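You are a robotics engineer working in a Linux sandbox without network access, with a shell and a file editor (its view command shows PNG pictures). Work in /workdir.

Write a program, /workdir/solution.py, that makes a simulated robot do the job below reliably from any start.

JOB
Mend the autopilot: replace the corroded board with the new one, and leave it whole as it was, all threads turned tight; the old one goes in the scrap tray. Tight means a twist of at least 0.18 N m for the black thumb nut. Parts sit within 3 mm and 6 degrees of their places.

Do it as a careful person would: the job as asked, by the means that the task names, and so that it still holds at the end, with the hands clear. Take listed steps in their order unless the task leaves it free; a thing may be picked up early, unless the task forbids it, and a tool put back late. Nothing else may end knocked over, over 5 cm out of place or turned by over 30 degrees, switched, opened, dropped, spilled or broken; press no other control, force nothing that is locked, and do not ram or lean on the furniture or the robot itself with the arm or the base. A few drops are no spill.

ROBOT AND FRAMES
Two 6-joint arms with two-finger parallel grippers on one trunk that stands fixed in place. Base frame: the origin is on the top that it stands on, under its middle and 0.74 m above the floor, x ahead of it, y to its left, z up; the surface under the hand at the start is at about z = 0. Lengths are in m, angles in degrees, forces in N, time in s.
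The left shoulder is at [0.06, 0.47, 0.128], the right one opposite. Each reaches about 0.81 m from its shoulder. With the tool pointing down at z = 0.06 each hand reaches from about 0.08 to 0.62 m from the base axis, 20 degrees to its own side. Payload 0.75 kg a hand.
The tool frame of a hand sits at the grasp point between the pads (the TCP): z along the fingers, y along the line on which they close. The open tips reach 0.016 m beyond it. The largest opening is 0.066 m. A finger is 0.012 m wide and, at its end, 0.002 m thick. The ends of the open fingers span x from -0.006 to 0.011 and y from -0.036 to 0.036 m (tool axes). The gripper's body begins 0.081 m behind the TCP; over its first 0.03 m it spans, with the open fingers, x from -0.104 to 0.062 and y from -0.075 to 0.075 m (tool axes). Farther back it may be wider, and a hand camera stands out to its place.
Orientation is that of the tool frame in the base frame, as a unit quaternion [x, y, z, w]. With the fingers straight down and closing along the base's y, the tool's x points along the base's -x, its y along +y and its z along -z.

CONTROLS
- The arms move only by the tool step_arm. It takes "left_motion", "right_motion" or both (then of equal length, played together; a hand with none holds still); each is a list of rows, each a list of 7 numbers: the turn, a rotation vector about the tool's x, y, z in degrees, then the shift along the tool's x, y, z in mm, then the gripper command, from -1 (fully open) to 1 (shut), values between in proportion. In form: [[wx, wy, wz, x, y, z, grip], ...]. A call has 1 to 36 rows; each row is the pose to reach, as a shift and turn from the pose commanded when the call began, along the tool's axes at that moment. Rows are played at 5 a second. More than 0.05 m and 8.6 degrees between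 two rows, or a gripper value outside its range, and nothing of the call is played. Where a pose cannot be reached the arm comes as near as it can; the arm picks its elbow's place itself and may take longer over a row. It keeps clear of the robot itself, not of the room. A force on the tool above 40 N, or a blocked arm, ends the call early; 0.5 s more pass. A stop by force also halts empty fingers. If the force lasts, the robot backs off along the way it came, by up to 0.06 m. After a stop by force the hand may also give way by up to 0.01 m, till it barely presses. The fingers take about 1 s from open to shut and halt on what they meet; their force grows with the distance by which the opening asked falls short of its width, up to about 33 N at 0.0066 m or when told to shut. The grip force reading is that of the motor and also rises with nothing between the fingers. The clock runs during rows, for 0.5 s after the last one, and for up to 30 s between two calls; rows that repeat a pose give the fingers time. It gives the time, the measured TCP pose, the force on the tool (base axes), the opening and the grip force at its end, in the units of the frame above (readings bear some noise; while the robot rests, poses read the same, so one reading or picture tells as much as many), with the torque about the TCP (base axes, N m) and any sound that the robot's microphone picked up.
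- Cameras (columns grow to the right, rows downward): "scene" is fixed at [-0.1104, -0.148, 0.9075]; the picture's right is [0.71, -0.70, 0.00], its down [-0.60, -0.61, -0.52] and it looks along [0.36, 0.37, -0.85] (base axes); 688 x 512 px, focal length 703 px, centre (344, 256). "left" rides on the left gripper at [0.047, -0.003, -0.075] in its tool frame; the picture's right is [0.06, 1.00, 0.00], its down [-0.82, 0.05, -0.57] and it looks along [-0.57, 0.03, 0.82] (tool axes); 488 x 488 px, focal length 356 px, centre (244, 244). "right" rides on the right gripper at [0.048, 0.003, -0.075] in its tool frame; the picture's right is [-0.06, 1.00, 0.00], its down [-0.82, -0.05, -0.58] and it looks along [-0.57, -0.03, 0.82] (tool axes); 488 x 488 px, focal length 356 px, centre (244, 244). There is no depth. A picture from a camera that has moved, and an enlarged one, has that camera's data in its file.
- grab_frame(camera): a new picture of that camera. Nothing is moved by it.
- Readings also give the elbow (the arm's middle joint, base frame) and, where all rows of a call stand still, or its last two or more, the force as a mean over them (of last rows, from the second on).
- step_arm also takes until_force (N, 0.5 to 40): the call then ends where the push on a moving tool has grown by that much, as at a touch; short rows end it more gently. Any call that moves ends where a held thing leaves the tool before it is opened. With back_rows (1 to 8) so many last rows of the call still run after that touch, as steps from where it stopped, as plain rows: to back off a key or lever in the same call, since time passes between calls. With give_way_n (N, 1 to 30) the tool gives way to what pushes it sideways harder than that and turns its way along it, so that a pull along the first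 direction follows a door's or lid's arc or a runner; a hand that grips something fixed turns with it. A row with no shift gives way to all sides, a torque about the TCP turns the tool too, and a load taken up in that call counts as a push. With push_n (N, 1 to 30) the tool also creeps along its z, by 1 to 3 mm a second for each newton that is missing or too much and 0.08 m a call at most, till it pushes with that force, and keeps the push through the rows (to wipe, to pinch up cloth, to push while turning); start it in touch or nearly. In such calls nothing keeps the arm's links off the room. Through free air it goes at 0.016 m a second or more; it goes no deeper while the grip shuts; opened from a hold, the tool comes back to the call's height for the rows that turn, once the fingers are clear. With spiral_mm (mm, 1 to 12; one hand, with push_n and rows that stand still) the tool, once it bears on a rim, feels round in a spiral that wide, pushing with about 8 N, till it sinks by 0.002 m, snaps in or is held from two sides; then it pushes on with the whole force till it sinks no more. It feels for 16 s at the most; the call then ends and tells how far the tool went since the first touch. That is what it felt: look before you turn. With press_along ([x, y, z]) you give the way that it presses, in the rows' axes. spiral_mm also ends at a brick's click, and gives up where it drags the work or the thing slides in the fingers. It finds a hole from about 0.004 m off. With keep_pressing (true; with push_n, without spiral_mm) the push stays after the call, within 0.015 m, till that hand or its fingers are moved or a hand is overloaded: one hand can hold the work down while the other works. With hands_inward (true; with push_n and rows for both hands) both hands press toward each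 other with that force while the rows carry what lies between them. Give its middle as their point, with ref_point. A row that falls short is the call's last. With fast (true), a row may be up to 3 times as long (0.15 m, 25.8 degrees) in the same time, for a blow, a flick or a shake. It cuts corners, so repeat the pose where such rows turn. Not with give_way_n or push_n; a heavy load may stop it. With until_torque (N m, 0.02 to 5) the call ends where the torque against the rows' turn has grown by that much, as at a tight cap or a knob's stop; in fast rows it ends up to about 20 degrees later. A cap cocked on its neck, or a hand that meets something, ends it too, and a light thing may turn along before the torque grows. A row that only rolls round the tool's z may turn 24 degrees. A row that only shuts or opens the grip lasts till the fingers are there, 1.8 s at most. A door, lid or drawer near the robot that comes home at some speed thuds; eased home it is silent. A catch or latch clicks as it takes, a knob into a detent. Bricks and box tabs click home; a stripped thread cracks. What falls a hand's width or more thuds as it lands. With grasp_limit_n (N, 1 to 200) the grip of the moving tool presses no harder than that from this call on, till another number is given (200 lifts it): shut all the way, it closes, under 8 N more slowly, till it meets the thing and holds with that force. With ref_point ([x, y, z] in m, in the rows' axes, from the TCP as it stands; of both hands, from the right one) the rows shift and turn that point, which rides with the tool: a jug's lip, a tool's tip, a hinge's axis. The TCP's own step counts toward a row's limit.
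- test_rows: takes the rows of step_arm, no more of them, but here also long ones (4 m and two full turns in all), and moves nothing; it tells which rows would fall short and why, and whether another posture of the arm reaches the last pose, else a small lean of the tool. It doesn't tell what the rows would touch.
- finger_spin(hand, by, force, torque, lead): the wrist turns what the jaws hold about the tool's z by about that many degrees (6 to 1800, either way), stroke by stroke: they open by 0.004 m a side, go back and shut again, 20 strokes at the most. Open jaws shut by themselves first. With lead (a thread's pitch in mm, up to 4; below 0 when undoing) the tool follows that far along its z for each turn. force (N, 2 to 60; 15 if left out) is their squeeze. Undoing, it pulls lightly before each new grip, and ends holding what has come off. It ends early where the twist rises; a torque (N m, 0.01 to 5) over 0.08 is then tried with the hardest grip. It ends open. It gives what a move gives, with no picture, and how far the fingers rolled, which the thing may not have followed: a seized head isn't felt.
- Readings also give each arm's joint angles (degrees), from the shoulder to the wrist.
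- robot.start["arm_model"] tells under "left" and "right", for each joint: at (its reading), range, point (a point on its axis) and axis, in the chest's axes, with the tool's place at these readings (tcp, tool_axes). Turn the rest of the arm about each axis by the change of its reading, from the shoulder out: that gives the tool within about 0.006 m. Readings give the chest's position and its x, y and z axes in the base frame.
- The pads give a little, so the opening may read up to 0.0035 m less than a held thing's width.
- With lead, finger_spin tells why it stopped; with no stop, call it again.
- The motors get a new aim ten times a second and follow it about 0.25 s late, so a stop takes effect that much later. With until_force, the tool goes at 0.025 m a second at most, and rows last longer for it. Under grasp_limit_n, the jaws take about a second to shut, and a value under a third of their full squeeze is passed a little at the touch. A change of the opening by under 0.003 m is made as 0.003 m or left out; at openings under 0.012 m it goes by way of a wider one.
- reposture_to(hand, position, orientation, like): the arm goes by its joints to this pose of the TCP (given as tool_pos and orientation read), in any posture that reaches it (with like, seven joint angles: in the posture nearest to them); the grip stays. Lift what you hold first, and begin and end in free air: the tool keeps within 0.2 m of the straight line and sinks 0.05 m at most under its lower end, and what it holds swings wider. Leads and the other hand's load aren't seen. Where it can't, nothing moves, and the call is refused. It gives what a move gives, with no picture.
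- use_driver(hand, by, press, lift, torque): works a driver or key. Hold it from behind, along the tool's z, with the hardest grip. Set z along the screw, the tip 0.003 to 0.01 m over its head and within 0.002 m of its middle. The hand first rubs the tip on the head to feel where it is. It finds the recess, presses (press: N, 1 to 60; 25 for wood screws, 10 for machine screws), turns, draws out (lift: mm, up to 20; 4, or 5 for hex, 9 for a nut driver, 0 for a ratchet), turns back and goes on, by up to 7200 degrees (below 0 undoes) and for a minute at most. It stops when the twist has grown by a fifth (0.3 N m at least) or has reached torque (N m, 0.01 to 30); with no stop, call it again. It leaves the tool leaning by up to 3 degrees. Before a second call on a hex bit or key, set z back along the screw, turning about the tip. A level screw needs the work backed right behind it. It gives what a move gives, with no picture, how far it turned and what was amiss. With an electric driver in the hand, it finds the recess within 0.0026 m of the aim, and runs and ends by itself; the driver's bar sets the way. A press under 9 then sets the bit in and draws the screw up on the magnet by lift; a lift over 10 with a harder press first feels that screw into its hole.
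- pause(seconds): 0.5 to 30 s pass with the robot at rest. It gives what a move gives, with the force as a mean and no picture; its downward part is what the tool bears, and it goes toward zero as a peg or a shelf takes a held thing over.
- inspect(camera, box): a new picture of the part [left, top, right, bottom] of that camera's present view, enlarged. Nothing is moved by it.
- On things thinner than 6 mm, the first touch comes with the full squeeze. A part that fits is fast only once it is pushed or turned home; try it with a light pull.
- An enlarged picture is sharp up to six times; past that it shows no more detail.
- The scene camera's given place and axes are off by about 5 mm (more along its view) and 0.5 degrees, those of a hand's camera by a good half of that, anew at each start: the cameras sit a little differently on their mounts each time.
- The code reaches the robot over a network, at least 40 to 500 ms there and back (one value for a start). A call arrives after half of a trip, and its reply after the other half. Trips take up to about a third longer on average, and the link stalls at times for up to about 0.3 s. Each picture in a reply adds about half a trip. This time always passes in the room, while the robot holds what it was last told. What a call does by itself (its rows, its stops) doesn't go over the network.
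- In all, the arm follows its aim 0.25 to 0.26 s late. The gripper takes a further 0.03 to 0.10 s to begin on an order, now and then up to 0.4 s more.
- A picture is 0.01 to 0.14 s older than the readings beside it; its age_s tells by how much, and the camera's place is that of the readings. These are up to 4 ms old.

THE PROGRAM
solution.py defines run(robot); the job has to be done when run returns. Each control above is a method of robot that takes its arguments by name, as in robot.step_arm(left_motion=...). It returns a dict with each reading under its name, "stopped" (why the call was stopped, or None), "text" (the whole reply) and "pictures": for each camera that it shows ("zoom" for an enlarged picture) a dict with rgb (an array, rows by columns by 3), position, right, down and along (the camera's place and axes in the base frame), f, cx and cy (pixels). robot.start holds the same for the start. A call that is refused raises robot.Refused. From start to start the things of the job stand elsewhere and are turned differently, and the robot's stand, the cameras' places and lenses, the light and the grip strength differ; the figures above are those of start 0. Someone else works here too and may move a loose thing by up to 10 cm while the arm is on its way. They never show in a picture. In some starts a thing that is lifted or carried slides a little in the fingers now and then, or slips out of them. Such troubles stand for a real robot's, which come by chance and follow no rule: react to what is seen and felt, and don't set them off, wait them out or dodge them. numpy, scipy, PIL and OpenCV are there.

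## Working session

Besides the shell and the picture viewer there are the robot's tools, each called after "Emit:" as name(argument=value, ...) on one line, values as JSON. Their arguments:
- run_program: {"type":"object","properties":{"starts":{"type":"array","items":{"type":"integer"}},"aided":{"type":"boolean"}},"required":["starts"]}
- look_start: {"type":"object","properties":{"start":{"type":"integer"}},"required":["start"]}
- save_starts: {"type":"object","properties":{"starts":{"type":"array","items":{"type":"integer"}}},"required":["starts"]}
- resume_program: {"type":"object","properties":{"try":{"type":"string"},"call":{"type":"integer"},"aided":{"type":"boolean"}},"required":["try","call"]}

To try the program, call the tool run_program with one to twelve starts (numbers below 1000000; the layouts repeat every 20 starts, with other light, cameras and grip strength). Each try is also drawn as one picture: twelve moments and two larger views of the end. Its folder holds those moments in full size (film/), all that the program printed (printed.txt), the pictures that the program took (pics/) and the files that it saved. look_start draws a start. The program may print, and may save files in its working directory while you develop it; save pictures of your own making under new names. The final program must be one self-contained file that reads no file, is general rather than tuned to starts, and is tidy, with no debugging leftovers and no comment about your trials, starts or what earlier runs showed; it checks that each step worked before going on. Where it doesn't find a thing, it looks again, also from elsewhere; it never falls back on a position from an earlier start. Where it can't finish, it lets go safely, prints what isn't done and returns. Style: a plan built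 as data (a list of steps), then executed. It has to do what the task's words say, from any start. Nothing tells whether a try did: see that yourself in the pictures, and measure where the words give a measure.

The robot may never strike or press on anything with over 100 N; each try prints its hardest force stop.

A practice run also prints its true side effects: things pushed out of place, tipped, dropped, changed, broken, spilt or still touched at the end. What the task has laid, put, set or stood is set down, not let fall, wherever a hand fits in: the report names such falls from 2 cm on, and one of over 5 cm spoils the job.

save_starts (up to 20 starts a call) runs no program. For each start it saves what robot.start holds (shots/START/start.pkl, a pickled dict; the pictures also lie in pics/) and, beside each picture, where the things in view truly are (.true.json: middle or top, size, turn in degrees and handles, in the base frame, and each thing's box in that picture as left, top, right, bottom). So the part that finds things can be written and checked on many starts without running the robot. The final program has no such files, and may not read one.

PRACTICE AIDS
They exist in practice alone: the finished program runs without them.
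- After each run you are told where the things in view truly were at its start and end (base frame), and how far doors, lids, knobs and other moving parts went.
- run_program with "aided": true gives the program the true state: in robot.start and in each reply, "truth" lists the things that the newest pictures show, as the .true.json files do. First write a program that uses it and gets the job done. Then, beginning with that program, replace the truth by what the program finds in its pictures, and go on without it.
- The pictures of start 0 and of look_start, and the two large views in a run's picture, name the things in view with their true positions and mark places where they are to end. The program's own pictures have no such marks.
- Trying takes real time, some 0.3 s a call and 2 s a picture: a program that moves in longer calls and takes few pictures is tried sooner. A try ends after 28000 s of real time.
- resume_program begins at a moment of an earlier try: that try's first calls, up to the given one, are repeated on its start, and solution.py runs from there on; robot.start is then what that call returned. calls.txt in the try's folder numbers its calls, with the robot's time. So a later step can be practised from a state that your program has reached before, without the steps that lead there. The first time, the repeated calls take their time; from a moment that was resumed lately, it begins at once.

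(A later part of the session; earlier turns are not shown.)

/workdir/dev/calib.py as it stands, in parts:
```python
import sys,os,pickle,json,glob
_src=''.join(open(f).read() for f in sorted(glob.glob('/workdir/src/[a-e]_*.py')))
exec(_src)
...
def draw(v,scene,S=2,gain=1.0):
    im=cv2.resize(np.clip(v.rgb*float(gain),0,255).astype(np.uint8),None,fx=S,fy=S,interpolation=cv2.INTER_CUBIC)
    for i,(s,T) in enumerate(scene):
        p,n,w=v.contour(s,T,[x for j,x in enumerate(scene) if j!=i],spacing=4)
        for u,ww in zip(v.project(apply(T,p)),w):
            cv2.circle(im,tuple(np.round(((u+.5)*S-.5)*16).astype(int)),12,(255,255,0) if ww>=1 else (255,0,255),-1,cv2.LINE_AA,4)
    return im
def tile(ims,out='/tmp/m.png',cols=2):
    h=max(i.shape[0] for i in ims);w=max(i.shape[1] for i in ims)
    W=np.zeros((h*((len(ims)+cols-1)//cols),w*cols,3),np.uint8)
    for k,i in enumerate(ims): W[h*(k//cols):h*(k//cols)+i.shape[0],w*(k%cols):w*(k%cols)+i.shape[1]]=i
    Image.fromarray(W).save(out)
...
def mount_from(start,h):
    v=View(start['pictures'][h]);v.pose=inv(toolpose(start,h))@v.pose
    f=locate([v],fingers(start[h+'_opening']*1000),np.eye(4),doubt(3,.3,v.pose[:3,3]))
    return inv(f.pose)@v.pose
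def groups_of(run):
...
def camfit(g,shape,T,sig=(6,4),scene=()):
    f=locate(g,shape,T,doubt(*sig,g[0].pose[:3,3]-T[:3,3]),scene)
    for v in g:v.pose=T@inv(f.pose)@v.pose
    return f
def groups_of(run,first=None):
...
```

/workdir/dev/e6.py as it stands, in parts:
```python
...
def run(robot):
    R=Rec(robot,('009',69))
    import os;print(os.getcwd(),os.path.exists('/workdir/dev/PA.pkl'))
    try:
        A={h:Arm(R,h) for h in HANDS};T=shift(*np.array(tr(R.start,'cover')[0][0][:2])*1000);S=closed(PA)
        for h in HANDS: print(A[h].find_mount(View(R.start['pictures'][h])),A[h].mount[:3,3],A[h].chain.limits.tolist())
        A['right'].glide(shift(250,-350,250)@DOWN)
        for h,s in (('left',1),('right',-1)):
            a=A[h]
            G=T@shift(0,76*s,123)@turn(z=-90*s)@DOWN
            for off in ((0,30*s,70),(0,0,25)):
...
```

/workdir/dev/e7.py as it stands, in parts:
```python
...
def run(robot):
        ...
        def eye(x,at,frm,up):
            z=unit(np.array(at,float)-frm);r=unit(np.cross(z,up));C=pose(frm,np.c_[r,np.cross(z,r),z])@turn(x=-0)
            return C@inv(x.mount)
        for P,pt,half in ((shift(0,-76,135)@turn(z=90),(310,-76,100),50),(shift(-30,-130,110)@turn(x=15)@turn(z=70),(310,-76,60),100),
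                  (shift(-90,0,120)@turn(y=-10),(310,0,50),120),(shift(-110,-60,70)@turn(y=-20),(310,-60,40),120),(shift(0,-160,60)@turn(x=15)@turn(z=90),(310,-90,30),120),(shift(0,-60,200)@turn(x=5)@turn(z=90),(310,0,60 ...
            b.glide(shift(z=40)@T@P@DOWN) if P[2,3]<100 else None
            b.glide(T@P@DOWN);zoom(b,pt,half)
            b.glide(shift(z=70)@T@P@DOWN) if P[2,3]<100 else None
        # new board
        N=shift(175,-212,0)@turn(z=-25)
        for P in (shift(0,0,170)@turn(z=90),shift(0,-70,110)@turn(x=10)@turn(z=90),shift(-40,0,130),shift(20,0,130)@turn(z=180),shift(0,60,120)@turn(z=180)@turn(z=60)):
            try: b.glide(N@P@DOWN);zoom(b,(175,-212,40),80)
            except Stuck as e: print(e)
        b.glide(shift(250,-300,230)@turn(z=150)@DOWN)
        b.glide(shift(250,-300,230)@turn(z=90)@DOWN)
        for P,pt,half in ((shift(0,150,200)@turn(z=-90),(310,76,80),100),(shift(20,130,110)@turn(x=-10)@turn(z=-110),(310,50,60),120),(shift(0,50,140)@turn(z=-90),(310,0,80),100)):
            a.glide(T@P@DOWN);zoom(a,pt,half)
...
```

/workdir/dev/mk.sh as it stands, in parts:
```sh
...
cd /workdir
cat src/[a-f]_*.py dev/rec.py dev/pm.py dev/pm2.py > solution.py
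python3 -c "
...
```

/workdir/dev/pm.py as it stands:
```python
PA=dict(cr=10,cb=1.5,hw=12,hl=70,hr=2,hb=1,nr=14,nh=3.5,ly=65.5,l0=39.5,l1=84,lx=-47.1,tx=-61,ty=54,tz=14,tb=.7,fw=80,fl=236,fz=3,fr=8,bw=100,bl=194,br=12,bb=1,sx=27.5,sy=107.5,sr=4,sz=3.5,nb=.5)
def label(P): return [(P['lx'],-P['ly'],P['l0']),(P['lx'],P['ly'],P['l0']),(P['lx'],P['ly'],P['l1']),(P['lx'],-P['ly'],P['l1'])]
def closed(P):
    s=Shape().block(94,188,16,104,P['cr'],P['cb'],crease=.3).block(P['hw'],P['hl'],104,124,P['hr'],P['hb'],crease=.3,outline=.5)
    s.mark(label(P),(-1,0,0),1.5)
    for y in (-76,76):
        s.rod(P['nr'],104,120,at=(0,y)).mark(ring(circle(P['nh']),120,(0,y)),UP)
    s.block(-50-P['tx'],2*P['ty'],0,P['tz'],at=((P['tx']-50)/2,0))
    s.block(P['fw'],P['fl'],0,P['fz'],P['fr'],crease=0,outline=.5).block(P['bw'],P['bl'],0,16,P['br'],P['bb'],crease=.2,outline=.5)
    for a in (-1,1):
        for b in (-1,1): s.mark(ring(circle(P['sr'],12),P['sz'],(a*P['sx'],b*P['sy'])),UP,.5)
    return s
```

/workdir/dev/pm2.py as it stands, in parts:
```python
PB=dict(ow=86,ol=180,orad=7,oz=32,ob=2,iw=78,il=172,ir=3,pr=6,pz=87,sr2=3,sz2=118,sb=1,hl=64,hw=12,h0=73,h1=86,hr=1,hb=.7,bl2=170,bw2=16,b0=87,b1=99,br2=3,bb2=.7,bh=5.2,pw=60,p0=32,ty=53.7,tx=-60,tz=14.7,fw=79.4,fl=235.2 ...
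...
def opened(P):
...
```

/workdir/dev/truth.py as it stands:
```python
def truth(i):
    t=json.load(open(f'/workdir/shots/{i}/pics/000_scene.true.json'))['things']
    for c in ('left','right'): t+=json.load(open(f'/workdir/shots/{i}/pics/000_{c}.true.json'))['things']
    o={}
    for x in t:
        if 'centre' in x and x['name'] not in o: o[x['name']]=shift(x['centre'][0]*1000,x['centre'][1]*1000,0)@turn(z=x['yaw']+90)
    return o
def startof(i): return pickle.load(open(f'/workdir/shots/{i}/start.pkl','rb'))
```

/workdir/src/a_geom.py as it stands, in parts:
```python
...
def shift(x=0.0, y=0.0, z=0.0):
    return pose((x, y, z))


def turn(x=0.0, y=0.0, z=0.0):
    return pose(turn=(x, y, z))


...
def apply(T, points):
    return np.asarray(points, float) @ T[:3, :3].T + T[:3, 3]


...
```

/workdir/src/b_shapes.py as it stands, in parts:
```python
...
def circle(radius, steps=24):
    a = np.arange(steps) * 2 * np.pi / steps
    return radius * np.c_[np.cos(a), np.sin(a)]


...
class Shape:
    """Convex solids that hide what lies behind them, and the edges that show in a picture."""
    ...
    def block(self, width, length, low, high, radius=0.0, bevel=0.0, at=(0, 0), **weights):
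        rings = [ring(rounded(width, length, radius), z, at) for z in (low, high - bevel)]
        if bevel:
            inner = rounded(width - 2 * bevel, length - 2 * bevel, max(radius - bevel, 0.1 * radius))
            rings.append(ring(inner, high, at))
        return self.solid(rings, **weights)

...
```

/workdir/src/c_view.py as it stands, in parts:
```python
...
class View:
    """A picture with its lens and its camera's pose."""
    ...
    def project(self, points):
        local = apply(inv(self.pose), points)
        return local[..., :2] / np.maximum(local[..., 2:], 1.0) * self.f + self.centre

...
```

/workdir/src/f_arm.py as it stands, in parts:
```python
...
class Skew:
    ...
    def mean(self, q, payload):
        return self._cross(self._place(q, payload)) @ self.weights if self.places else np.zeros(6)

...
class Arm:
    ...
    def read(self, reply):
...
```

View /tmp/m.png

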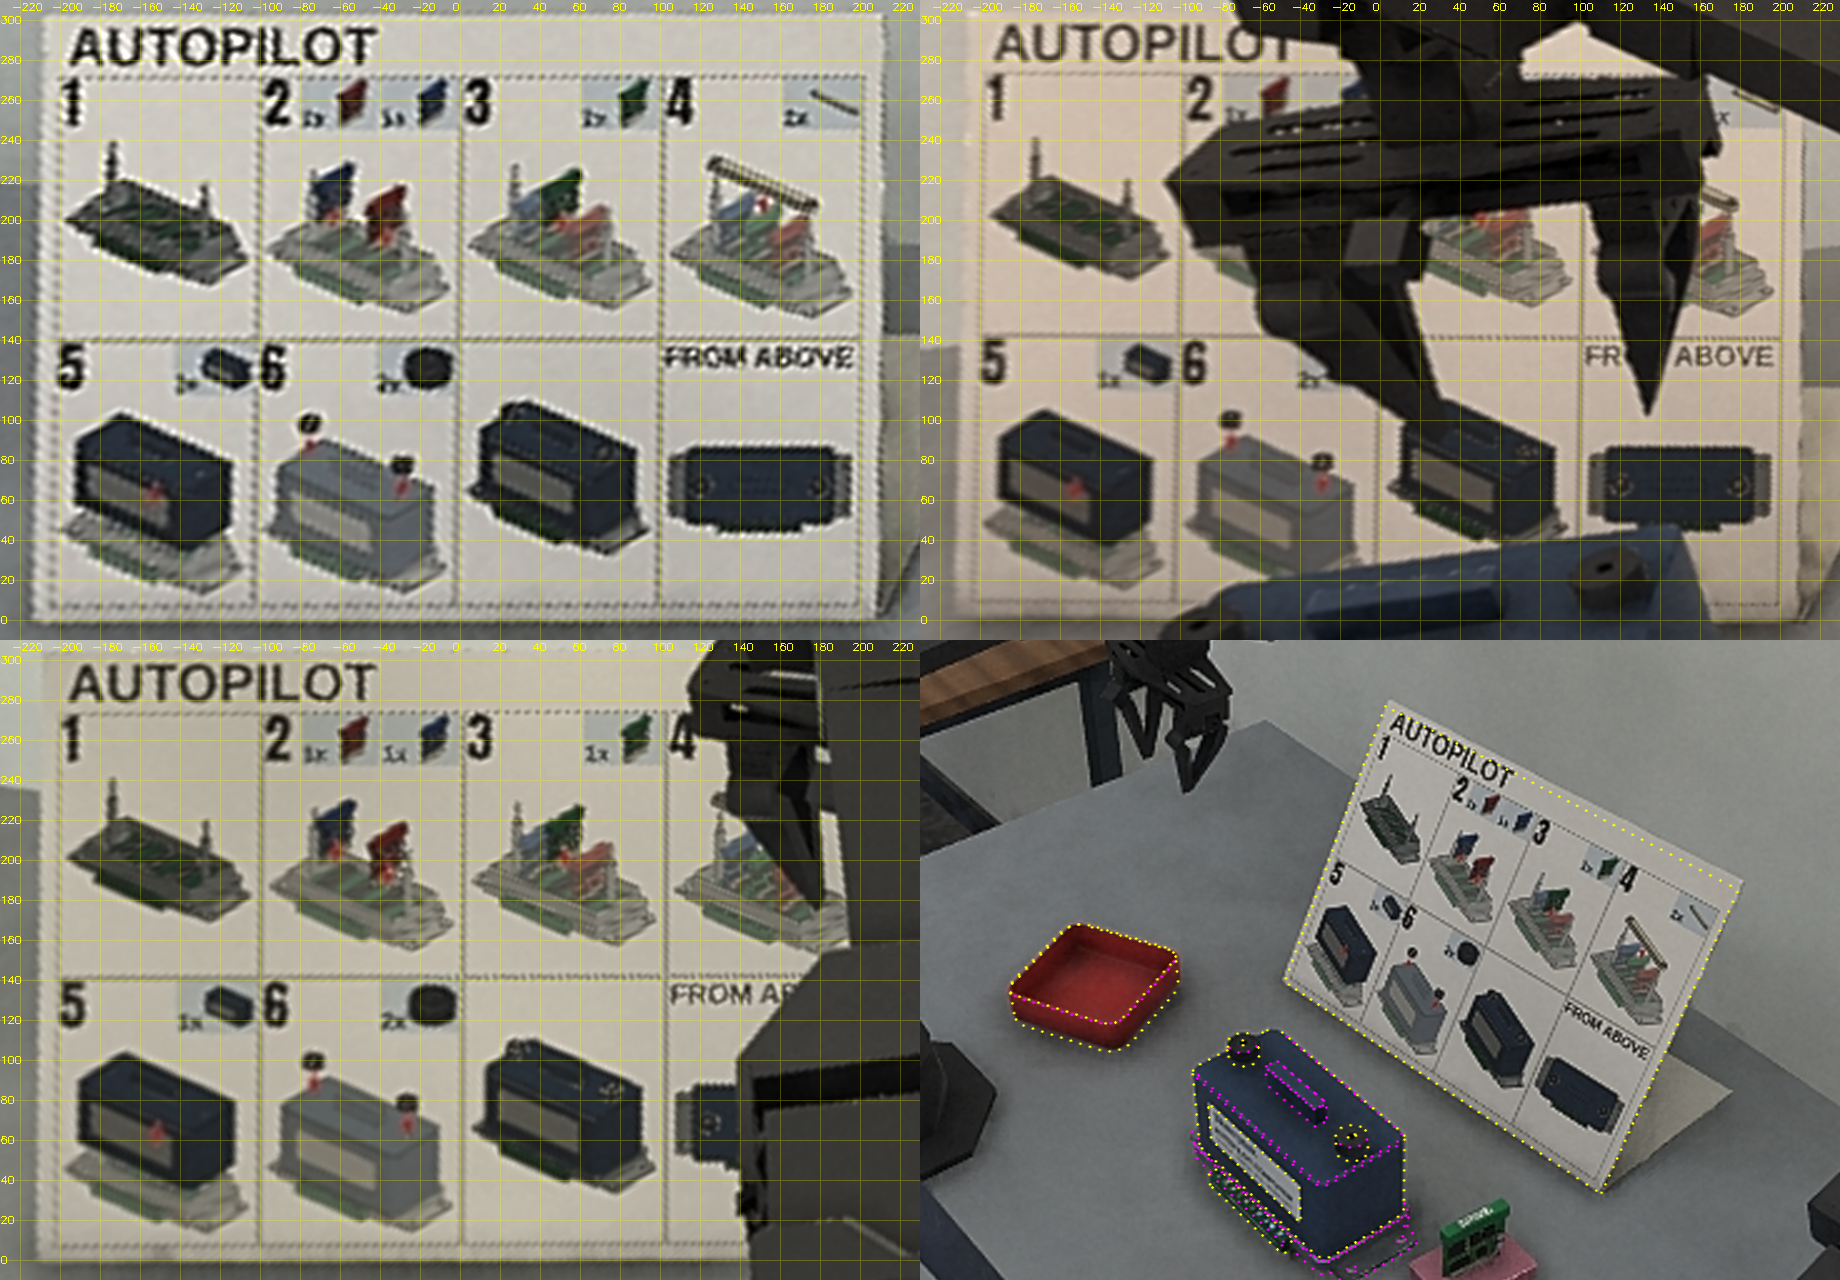

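```bash
cd /workdir; cat > /tmp/a.py <<'E'
exec(open('dev/calib.py').read());exec(open('dev/truth.py').read());exec(open('dev/pm.py').read());PA=pickle.load(open('dev/PA.pkl','rb'))
def samp(v,P):
    u=v.project(P);ok=np.all((u>2)&(u<v.size-3),axis=1);u=np.round(u[ok]).astype(int);return cv2.GaussianBlur(v.tone,(0,0),1)[u[:,1],u[:,0]]
def white(v):
    X,Y=np.meshgrid(np.arange(100,500,10),np.arange(-450,450,10));c=samp(v,np.c_[X.ravel(),Y.ravel(),0*X.ravel()])
    b=c.sum(1);return np.median(c[b>np.percentile(b,40)],axis=0)
def feat(c,w):
    l=np.log(c+6)-np.log(w+6);return np.c_[l[:,0]-l[:,1],l[:,2]-l[:,1],l.mean(1)]
def grid(x,y,z): return np.stack(np.meshgrid(x,y,z),-1).reshape(-1,3)
for i in range(20):
    S=startof(i);v=View(S['pictures']['scene']);t=truth(i);camfit([v],closed(PA),t['autopilot cover'],(5,.5));w=white(v)
    o=[]
    for n,P in (('autopilot cover',grid([-35,-25,25,35],np.arange(-50,50,5),[104])),('scrap tray',grid(np.arange(-40,40,10),np.arange(-40,40,10),[30])),('board stand',grid([-40,40],np.arange(-25,25,5),[14])),('new board',grid([-27,27,25,-25],[-2,0,2],[69])),('black thumb nut',grid([-6,6],[-6,6],[117])),('leaflet',apply(shift(-96.5)@turn(y=30),grid([0],np.arange(-190,190,10),[150,290])))):
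        c=samp(v,apply(t[n],P));o.append(np.median(feat(c,w),axis=0) if len(c) else None)
    print(i,w.round(),*o)
for run in ('011','013'):
    for g in groups_of(run,'008'):
        v=g[0];print(run,v.call,v.h,white(v).round(),end='; ')
G=groups_of('013','008')+groups_of('014','008')+groups_of('012','008')+groups_of('010','008')
ims=[]
for g in G:
    v=g[0]
    if v.h!='scene' and v.op<30:
        b=v.blockers;v.blockers=[];im=draw(v,[(b[0][0],v.tool)],S=1,gain=2.5);cv2.putText(im,f'{v.call} {v.op:.0f}',(5,15),0,.5,(255,255,0));ims.append(im)
tile(ims[:20],cols=5)
E
python3 /tmp/a.py 2>&1 | grep -v Warn
```

```text
0 [115. 112. 107.] [-0.19  0.21 -0.71] [ 0.97 -0.07 -0.54] [0.41 0.11 0.06] [-0.85 -0.49 -0.63] [-0.02  0.03 -0.98] [ 0.04 -0.05  0.37]
1 [107. 107. 101.] [-0.2   0.23 -0.7 ] [ 1.   -0.06 -0.51] [0.37 0.09 0.03] [-0.71 -0.4  -0.55] [-0.01  0.04 -1.01] [ 0.04 -0.04  0.3 ]
2 [137. 130. 109.] [-0.17  0.21 -0.67] [ 1.03 -0.07 -0.87] [ 0.4   0.1  -0.02] [-0.79 -0.49 -0.67] [-0.    0.01 -1.06] [ 0.03 -0.04  0.33]
3 [108. 107.  97.] [-0.18  0.22 -0.67] [ 0.96 -0.06 -0.5 ] [0.41 0.1  0.01] [-0.75 -0.43 -0.61] [-0.    0.05 -0.92] [ 0.04 -0.03  0.09]
4 [104. 100.  96.] [-0.17  0.21 -0.63] [ 0.98 -0.06 -0.6 ] [ 0.41  0.11 -0.03] [-0.81 -0.46 -0.61] [-0.    0.03 -0.96] [ 0.04 -0.04  0.21]
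Traceback (most recent call last):
  File "/tmp/a.py", line 14, in <module>
    c=samp(v,apply(t[n],P));o.append(np.median(feat(c,w),axis=0) if len(c) else None)
                   ~^^^
KeyError: 'board stand'
```

View /tmp/m.png

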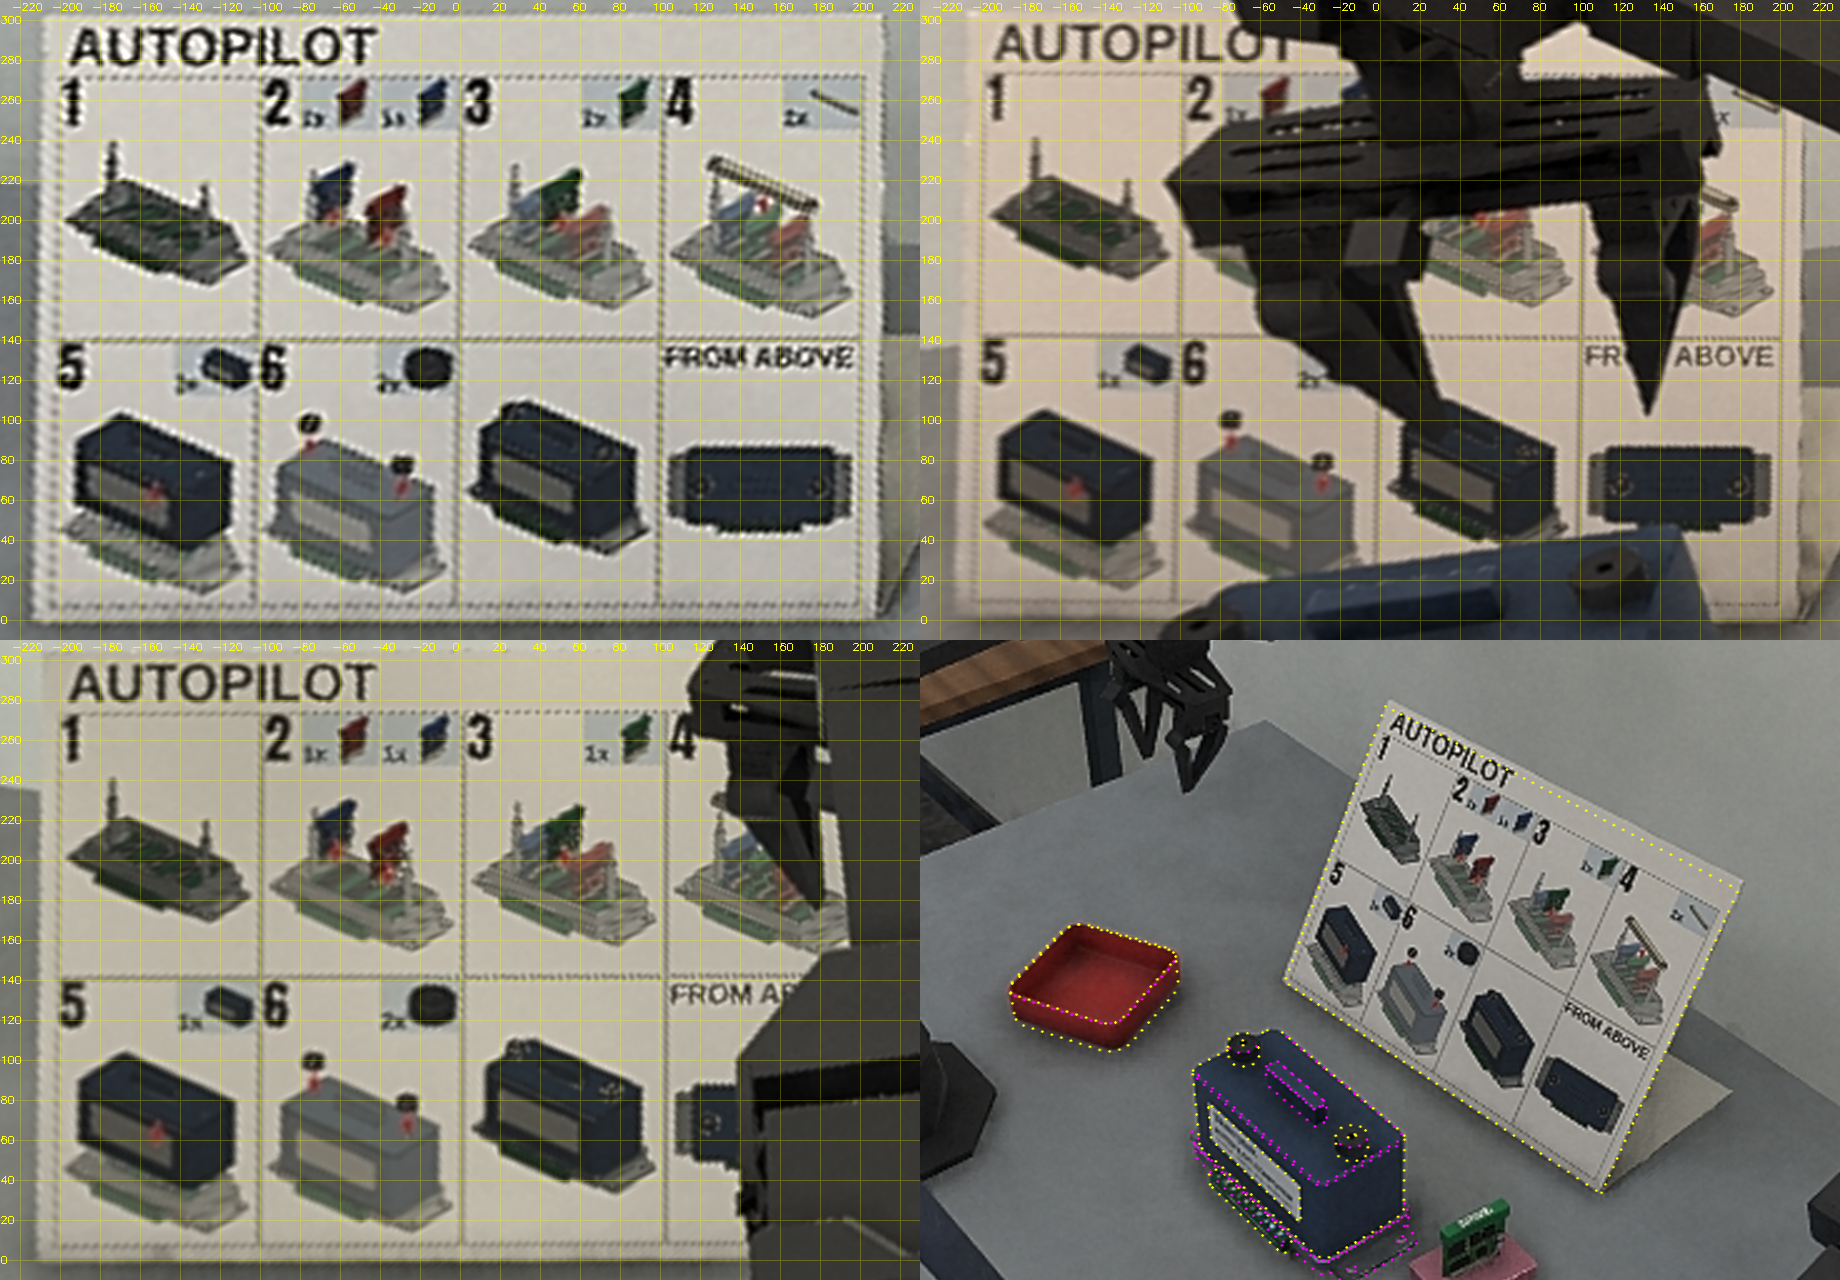

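```bash
cd /workdir; cat > dev/truth.py <<'E'
def truth(i):
    t=json.load(open(f'/workdir/shots/{i}/pics/000_scene.true.json'))['things']
    for c in ('left','right'): t+=json.load(open(f'/workdir/shots/{i}/pics/000_{c}.true.json'))['things']
    o={}
    for x in t:
        if 'centre' in x and x['name'] not in o: o[x['name']]=shift(x['centre'][0]*1000,x['centre'][1]*1000,0)@turn(z=x['yaw']+90)
    if 'board stand' not in o and 'new board' in o: o['board stand']=o['new board']
    if 'new board' not in o and 'board stand' in o: o['new board']=o['board stand']
    return o
def startof(i): return pickle.load(open(f'/workdir/shots/{i}/start.pkl','rb'))
E
sed -i 's/c=samp(v,apply(t\[n\],P));/c=samp(v,apply(t[n],P)) if n in t else [];/' /tmp/a.py; python3 /tmp/a.py 2>&1 | grep -v Warn
```

```text
0 [115. 112. 107.] [-0.19  0.21 -0.71] [ 0.97 -0.07 -0.54] [0.41 0.11 0.06] [-0.85 -0.49 -0.63] [-0.02  0.03 -0.98] [ 0.04 -0.05  0.37]
1 [107. 107. 101.] [-0.2   0.23 -0.7 ] [ 1.   -0.06 -0.51] [0.37 0.09 0.03] [-0.71 -0.4  -0.55] [-0.01  0.04 -1.01] [ 0.04 -0.04  0.3 ]
2 [137. 130. 109.] [-0.17  0.21 -0.67] [ 1.03 -0.07 -0.87] [ 0.4   0.1  -0.02] [-0.79 -0.49 -0.67] [-0.    0.01 -1.06] [ 0.03 -0.04  0.33]
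3 [108. 107.  97.] [-0.18  0.22 -0.67] [ 0.96 -0.06 -0.5 ] [0.41 0.1  0.01] [-0.75 -0.43 -0.61] [-0.    0.05 -0.92] [ 0.04 -0.03  0.09]
4 [104. 100.  96.] [-0.17  0.21 -0.63] [ 0.98 -0.06 -0.6 ] [ 0.41  0.11 -0.03] [-0.81 -0.46 -0.61] [-0.    0.03 -0.96] [ 0.04 -0.04  0.21]
5 [102.  93.  87.] [-0.2   0.24 -0.74] [ 0.72 -0.04 -0.65] [0.41 0.1  0.05] [-0.78 -0.45 -0.61] [ 0.01  0.03 -1.03] [ 0.04 -0.04  0.35]
6 [126. 124. 115.] [-0.18  0.22 -0.67] [ 0.97 -0.06 -0.59] [ 0.39  0.1  -0.01] [-0.77 -0.43 -0.67] [-0.02  0.04 -1.01] [ 0.03 -0.04  0.41]
7 [102. 103.  99.] [-0.15  0.2  -0.64] [ 0.98 -0.05 -0.59] [ 0.42  0.13 -0.01] [-0.72 -0.41 -0.55] [-0.    0.04 -0.83] [ 0.04 -0.03  0.37]
8 [117. 113. 103.] [-0.18  0.21 -0.68] [ 0.84 -0.05 -0.34] [0.39 0.11 0.16] [-0.71 -0.42 -0.43] [-0.    0.03 -0.89] [ 0.02 -0.04  0.36]
9 [128. 125. 119.] [-0.17  0.21 -0.65] [ 0.95 -0.06 -0.62] [ 0.4   0.11 -0.03] [-0.79 -0.46 -0.58] [-0.01  0.03 -0.91] [ 0.03 -0.04 -0.34]
10 [187. 161. 132.] [-0.17  0.2  -0.65] [ 0.99 -0.1  -0.73] [ 0.33  0.1  -0.  ] [-0.79 -0.49 -0.59] [ 0.01  0.01 -1.07] [-0.02  0.02 -0.03]
11 [116. 113. 106.] [-0.19  0.22 -0.68] [ 1.04 -0.07 -0.63] [0.4  0.11 0.02] [-0.89 -0.49 -0.58] [-0.01  0.04 -0.99] [ 0.04 -0.04  0.33]
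12 [115. 110.  99.] [-0.19  0.22 -0.69] [ 1.   -0.06 -0.64] [0.41 0.11 0.11] [-0.89 -0.49 -0.61] [-0.    0.03 -1.02] [ 0.04 -0.04  0.23]
13 [90. 85. 86.] [-0.18  0.22 -0.75] [ 0.94 -0.05 -0.37] [0.42 0.1  0.08] [-0.63 -0.42 -0.5 ] [-0.    0.03 -0.99] [ 0.03 -0.05  0.39]
14 [104. 107. 108.] [-0.18  0.22 -0.65] [ 1.   -0.05 -0.62] [ 0.42  0.1  -0.05] [-0.76 -0.43 -0.53] [-0.    0.03 -0.98] [ 0.05 -0.05  0.39]
15 [115. 112. 102.] [-0.16  0.19 -0.58] [ 0.04 -0.03 -0.55] [0.41 0.11 0.05] [-0.8  -0.46 -0.59] [ 0.01  0.03 -0.85] [ 0.03 -0.04  0.37]
16 [113. 113. 103.] [-0.18  0.22 -0.65] [ 0.95 -0.06 -0.55] [ 0.4   0.1  -0.01] [-0.76 -0.43 -0.61] [-0.    0.03 -0.87] [ 0.04 -0.03  0.28]
17 [93. 90. 85.] [-0.23  0.25 -0.65] [ 1.07 -0.07 -0.53] [ 0.16  0.1  -0.37] [-0.81 -0.46 -0.65] [-0.01  0.04 -0.99] [ 0.03 -0.02  0.17]
18 [129. 132. 131.] [-0.2   0.23 -0.77] [ 0.92 -0.06 -0.42] [0.39 0.1  0.08] [-0.82 -0.45 -0.62] [-0.02  0.06 -0.99] [ 0.03 -0.05  0.41]
19 [114. 104.  91.] [-0.16  0.21 -0.69] [ 0.04  0.   -1.15] [0.39 0.1  0.1 ] [-0.7  -0.44 -0.58] [ 0.02  0.01 -1.08] [ 0.03 -0.05  0.34]
011 2 left [62. 68. 76.]; 011 6 left [139. 149. 143.]; 011 8 left [138. 148. 143.]; 011 10 right [127. 124. 111.]; 011 13 right [132. 129. 117.]; 011 16 right [101.  97.  88.]; 011 20 right [83. 85. 78.]; 011 25 right [119. 110.  91.]; 011 29 right [133. 129. 117.]; 011 32 right [125. 121. 110.]; 011 35 right [117. 114. 103.]; 011 38 right [137. 134. 122.]; 011 42 right [122. 118. 108.]; 011 45 right [119. 113. 104.]; 011 50 left [137. 148. 142.]; 011 53 left [137. 147. 142.]; 011 56 left [146. 159. 153.]; 011 60 left [139. 152. 145.]; 011 64 left [157. 170. 163.]; 011 66 left [120. 130. 122.]; 011 69 left [127. 137. 130.]; 011 72 left [117. 125. 116.]; 011 76 left [129. 140. 134.]; 011 79 left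 [144. 155. 148.]; 011 82 left [153. 165. 159.]; 011 85 left [149. 161. 155.]; 013 1 right [136. 133. 121.]; 013 3 right [134. 131. 119.]; 013 11 right [100.  87.  81.]; 013 14 right [117. 114. 105.]; 013 18 right [83. 76. 71.]; 013 20 right [38. 45. 38.]; 013 26 right [39. 42. 37.]; 013 42 right [37. 38. 35.]; 013 47 right [110. 106.  97.]; 013 52 left [110. 120. 114.]; 013 54 left [110. 119. 111.]; 013 60 left [119. 128. 119.]; 013 62 left [107. 115. 108.]; 013 67 left [104. 113. 105.]; 013 79 left [ 97. 105. 101.]; 013 81 left [121. 130. 125.]; 013 83 left [102. 109. 104.]; 013 87 left [46. 55. 61.]; 013 89 left [56. 68. 76.]; 013 91 scene [106. 105.  96.]; 013 105 left [102. 110. 106.]; 
```

View /tmp/m.png

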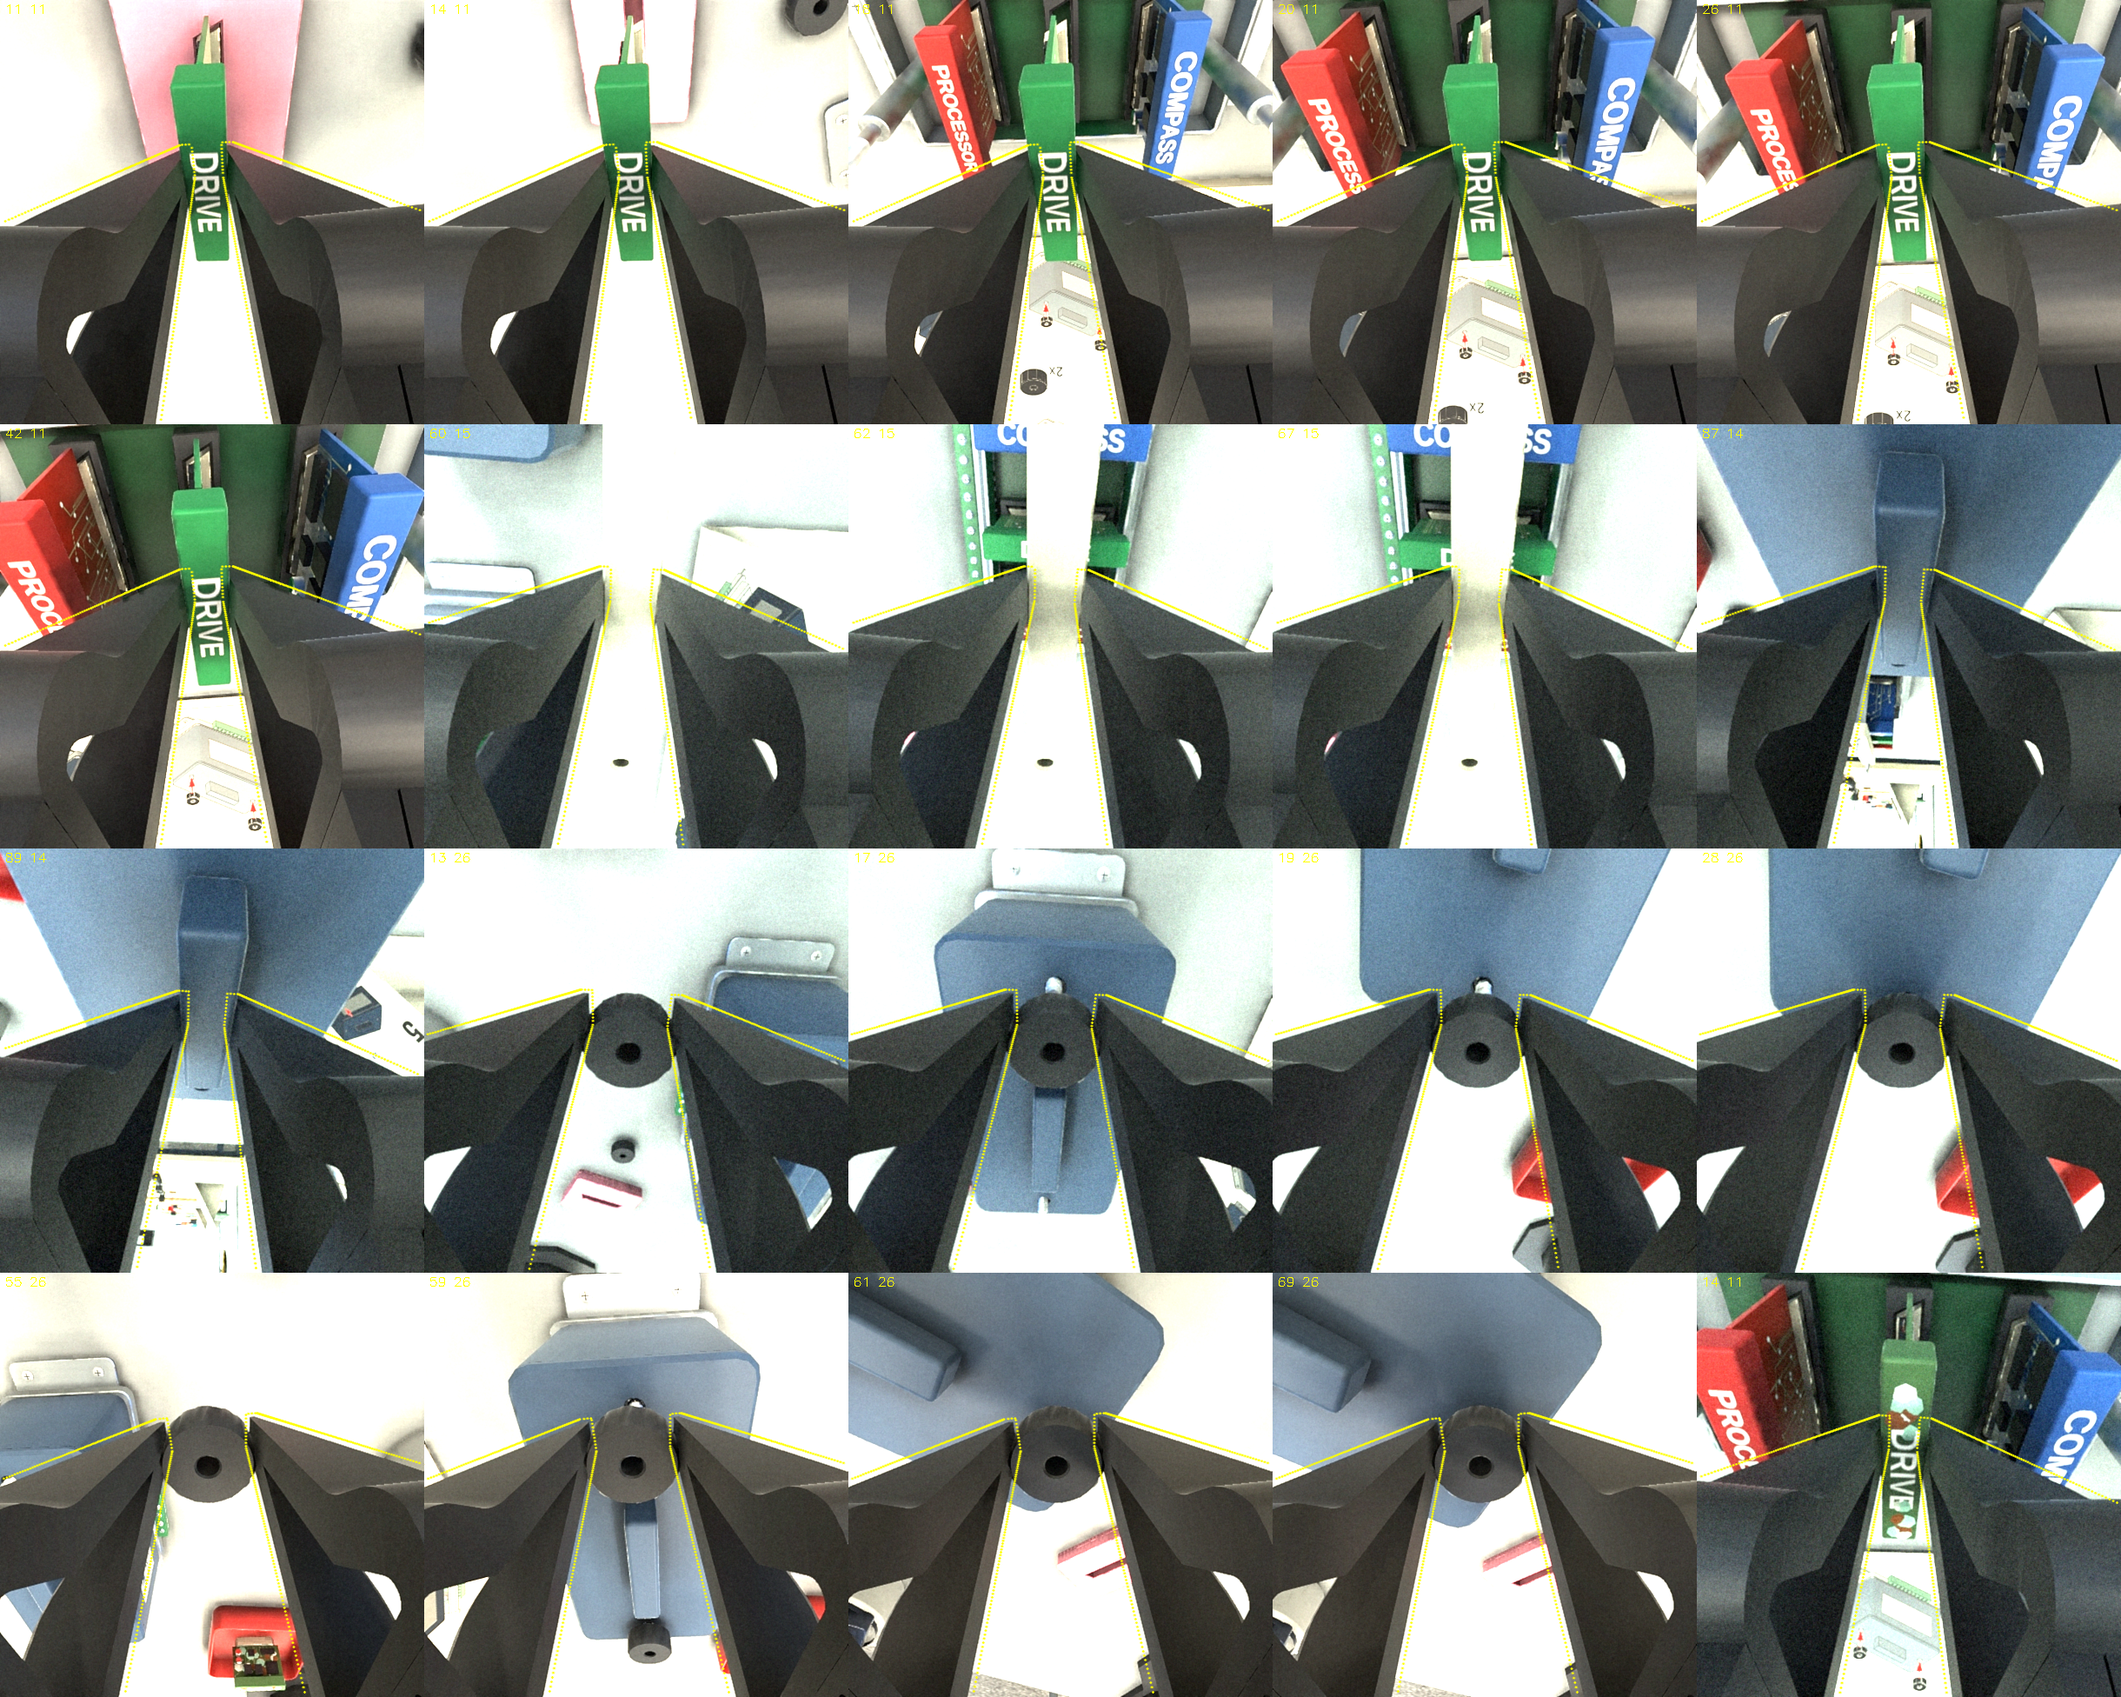

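```bash
cd /workdir; cp -r src src_old; sed -i "s#/workdir/src/\[a-e\]_#/workdir/src_old/[a-e]_#" dev/calib.py
cat > /tmp/a.py <<'E'
exec(open('dev/calib.py').read());exec(open('dev/truth.py').read());exec(open('dev/pm.py').read());exec(open('dev/pm2.py').read());PA=pickle.load(open('dev/PA.pkl','rb'));PB=pickle.load(open('dev/PB.pkl','rb'))
def samp(v,P):
    u=v.project(P);ok=np.all((u>2)&(u<v.size-3),axis=1);u=np.round(u[ok]).astype(int);return cv2.GaussianBlur(v.tone,(0,0),1)[u[:,1],u[:,0]]
def feat(c,w):
    l=np.log(c+6)-np.log(w+6);return np.c_[l[:,0]-l[:,1],l[:,2]-l[:,1],l.mean(1)]
def grid(x,y,z): return np.stack(np.meshgrid(x,y,z),-1).reshape(-1,3)
W={'left':np.array([138,148,142]),'right':np.array([130,127,115])}
T=shift(310,0,0);ims=[]
for g in groups_of('011','008'):
    v=g[0]
    if v.call in(10,13,16,25,50,53,56,82,85):
        f=camfit(g,opened(PB),T)
        print(v.call,round(f.support,2),'bar',np.median(feat(samp(v,apply(T,grid([0],np.arange(-60,60,5),[98]))),W[v.h]),axis=0),[np.median(feat(samp(v,apply(T,grid([-29,-25,25,29],[y-4,y+4],[86]))),W[v.h]),axis=0) for y in (-42,0,42)])
    if v.call in (6,8,79): ims+= [draw(x,[],S=1,gain=1.3) for x in g]
pole=Shape().block(90,90,0,90)
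for i in (14,6,1,13):
    v=View(startof(i)['pictures']['scene']);t=truth(i);camfit([v],closed(PA),t['autopilot cover'],(5,.5))
    im=draw(v,[(pole,np.eye(4)),(Shape().block(50,50,0,600),shift(0,0,70)@turn(y=-25))]+[(Shape().block(290,200,0,130,at=(-45,0)),shift(60,470*s,0)) for s in(1,-1)],S=1,gain=1.5)
    for c in ((-130,-600),(-130,600),(750,600),(750,-600)): cv2.circle(im,tuple(v.project(np.array([*c,0.])).astype(int)),4,(255,0,0),-1)
    ims.append(im)
tile(ims,cols=3)
E
python3 /tmp/a.py 2>&1 | grep -v Warn
```

```text
10 0.59 bar [ 0.03 -0.08  0.45] [array([ 0.94, -0.03, -0.56]), array([-0.19, -0.27, -0.32]), array([-0.3 ,  0.44, -0.34])]
13 0.66 bar [ 0.03 -0.08  0.46] [array([ 0.9 , -0.03, -0.52]), array([-0.18, -0.19, -0.27]), array([-0.28,  0.42, -0.4 ])]
16 0.63 bar [ 0.03 -0.1   0.36] [array([ 0.58, -0.08, -0.21]), array([-0.11, -0.25, -0.16]), array([ 0.01, -0.03, -0.15])]
25 0.7 bar [ 0.01  0.01 -0.06] [array([ 0.56, -0.01, -0.27]), array([-0.06, -0.1 , -0.07]), array([-0.13,  0.25, -0.22])]
50 0.71 bar [ 0.02 -0.05  0.32] [array([ 0.79, -0.04, -0.5 ]), array([-0.15, -0.21, -0.32]), array([-0.38,  0.46, -0.51])]
53 0.66 bar [ 0.01 -0.03  0.34] [array([ 0.58, -0.02, -0.32]), array([-0.12, -0.17, -0.26]), array([-0.28,  0.4 , -0.45])]
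56 0.68 bar [ 0.02 -0.06  0.29] [array([ 0.88, -0.04, -0.53]), array([-0.22, -0.27, -0.41]), array([-0.39,  0.48, -0.56])]
82 0.76 bar [ 0.04 -0.05 -0.77] [array([ 0.72, -0.03, -0.3 ]), array([-0.16, -0.2 , -0.2 ]), array([-0.38,  0.46, -0.38])]
85 0.79 bar [ 0.06 -0.04 -1.07] [array([ 0.96, -0.04, -0.52]), array([-0.23, -0.28, -0.42]), array([-0.41,  0.49, -0.53])]
```

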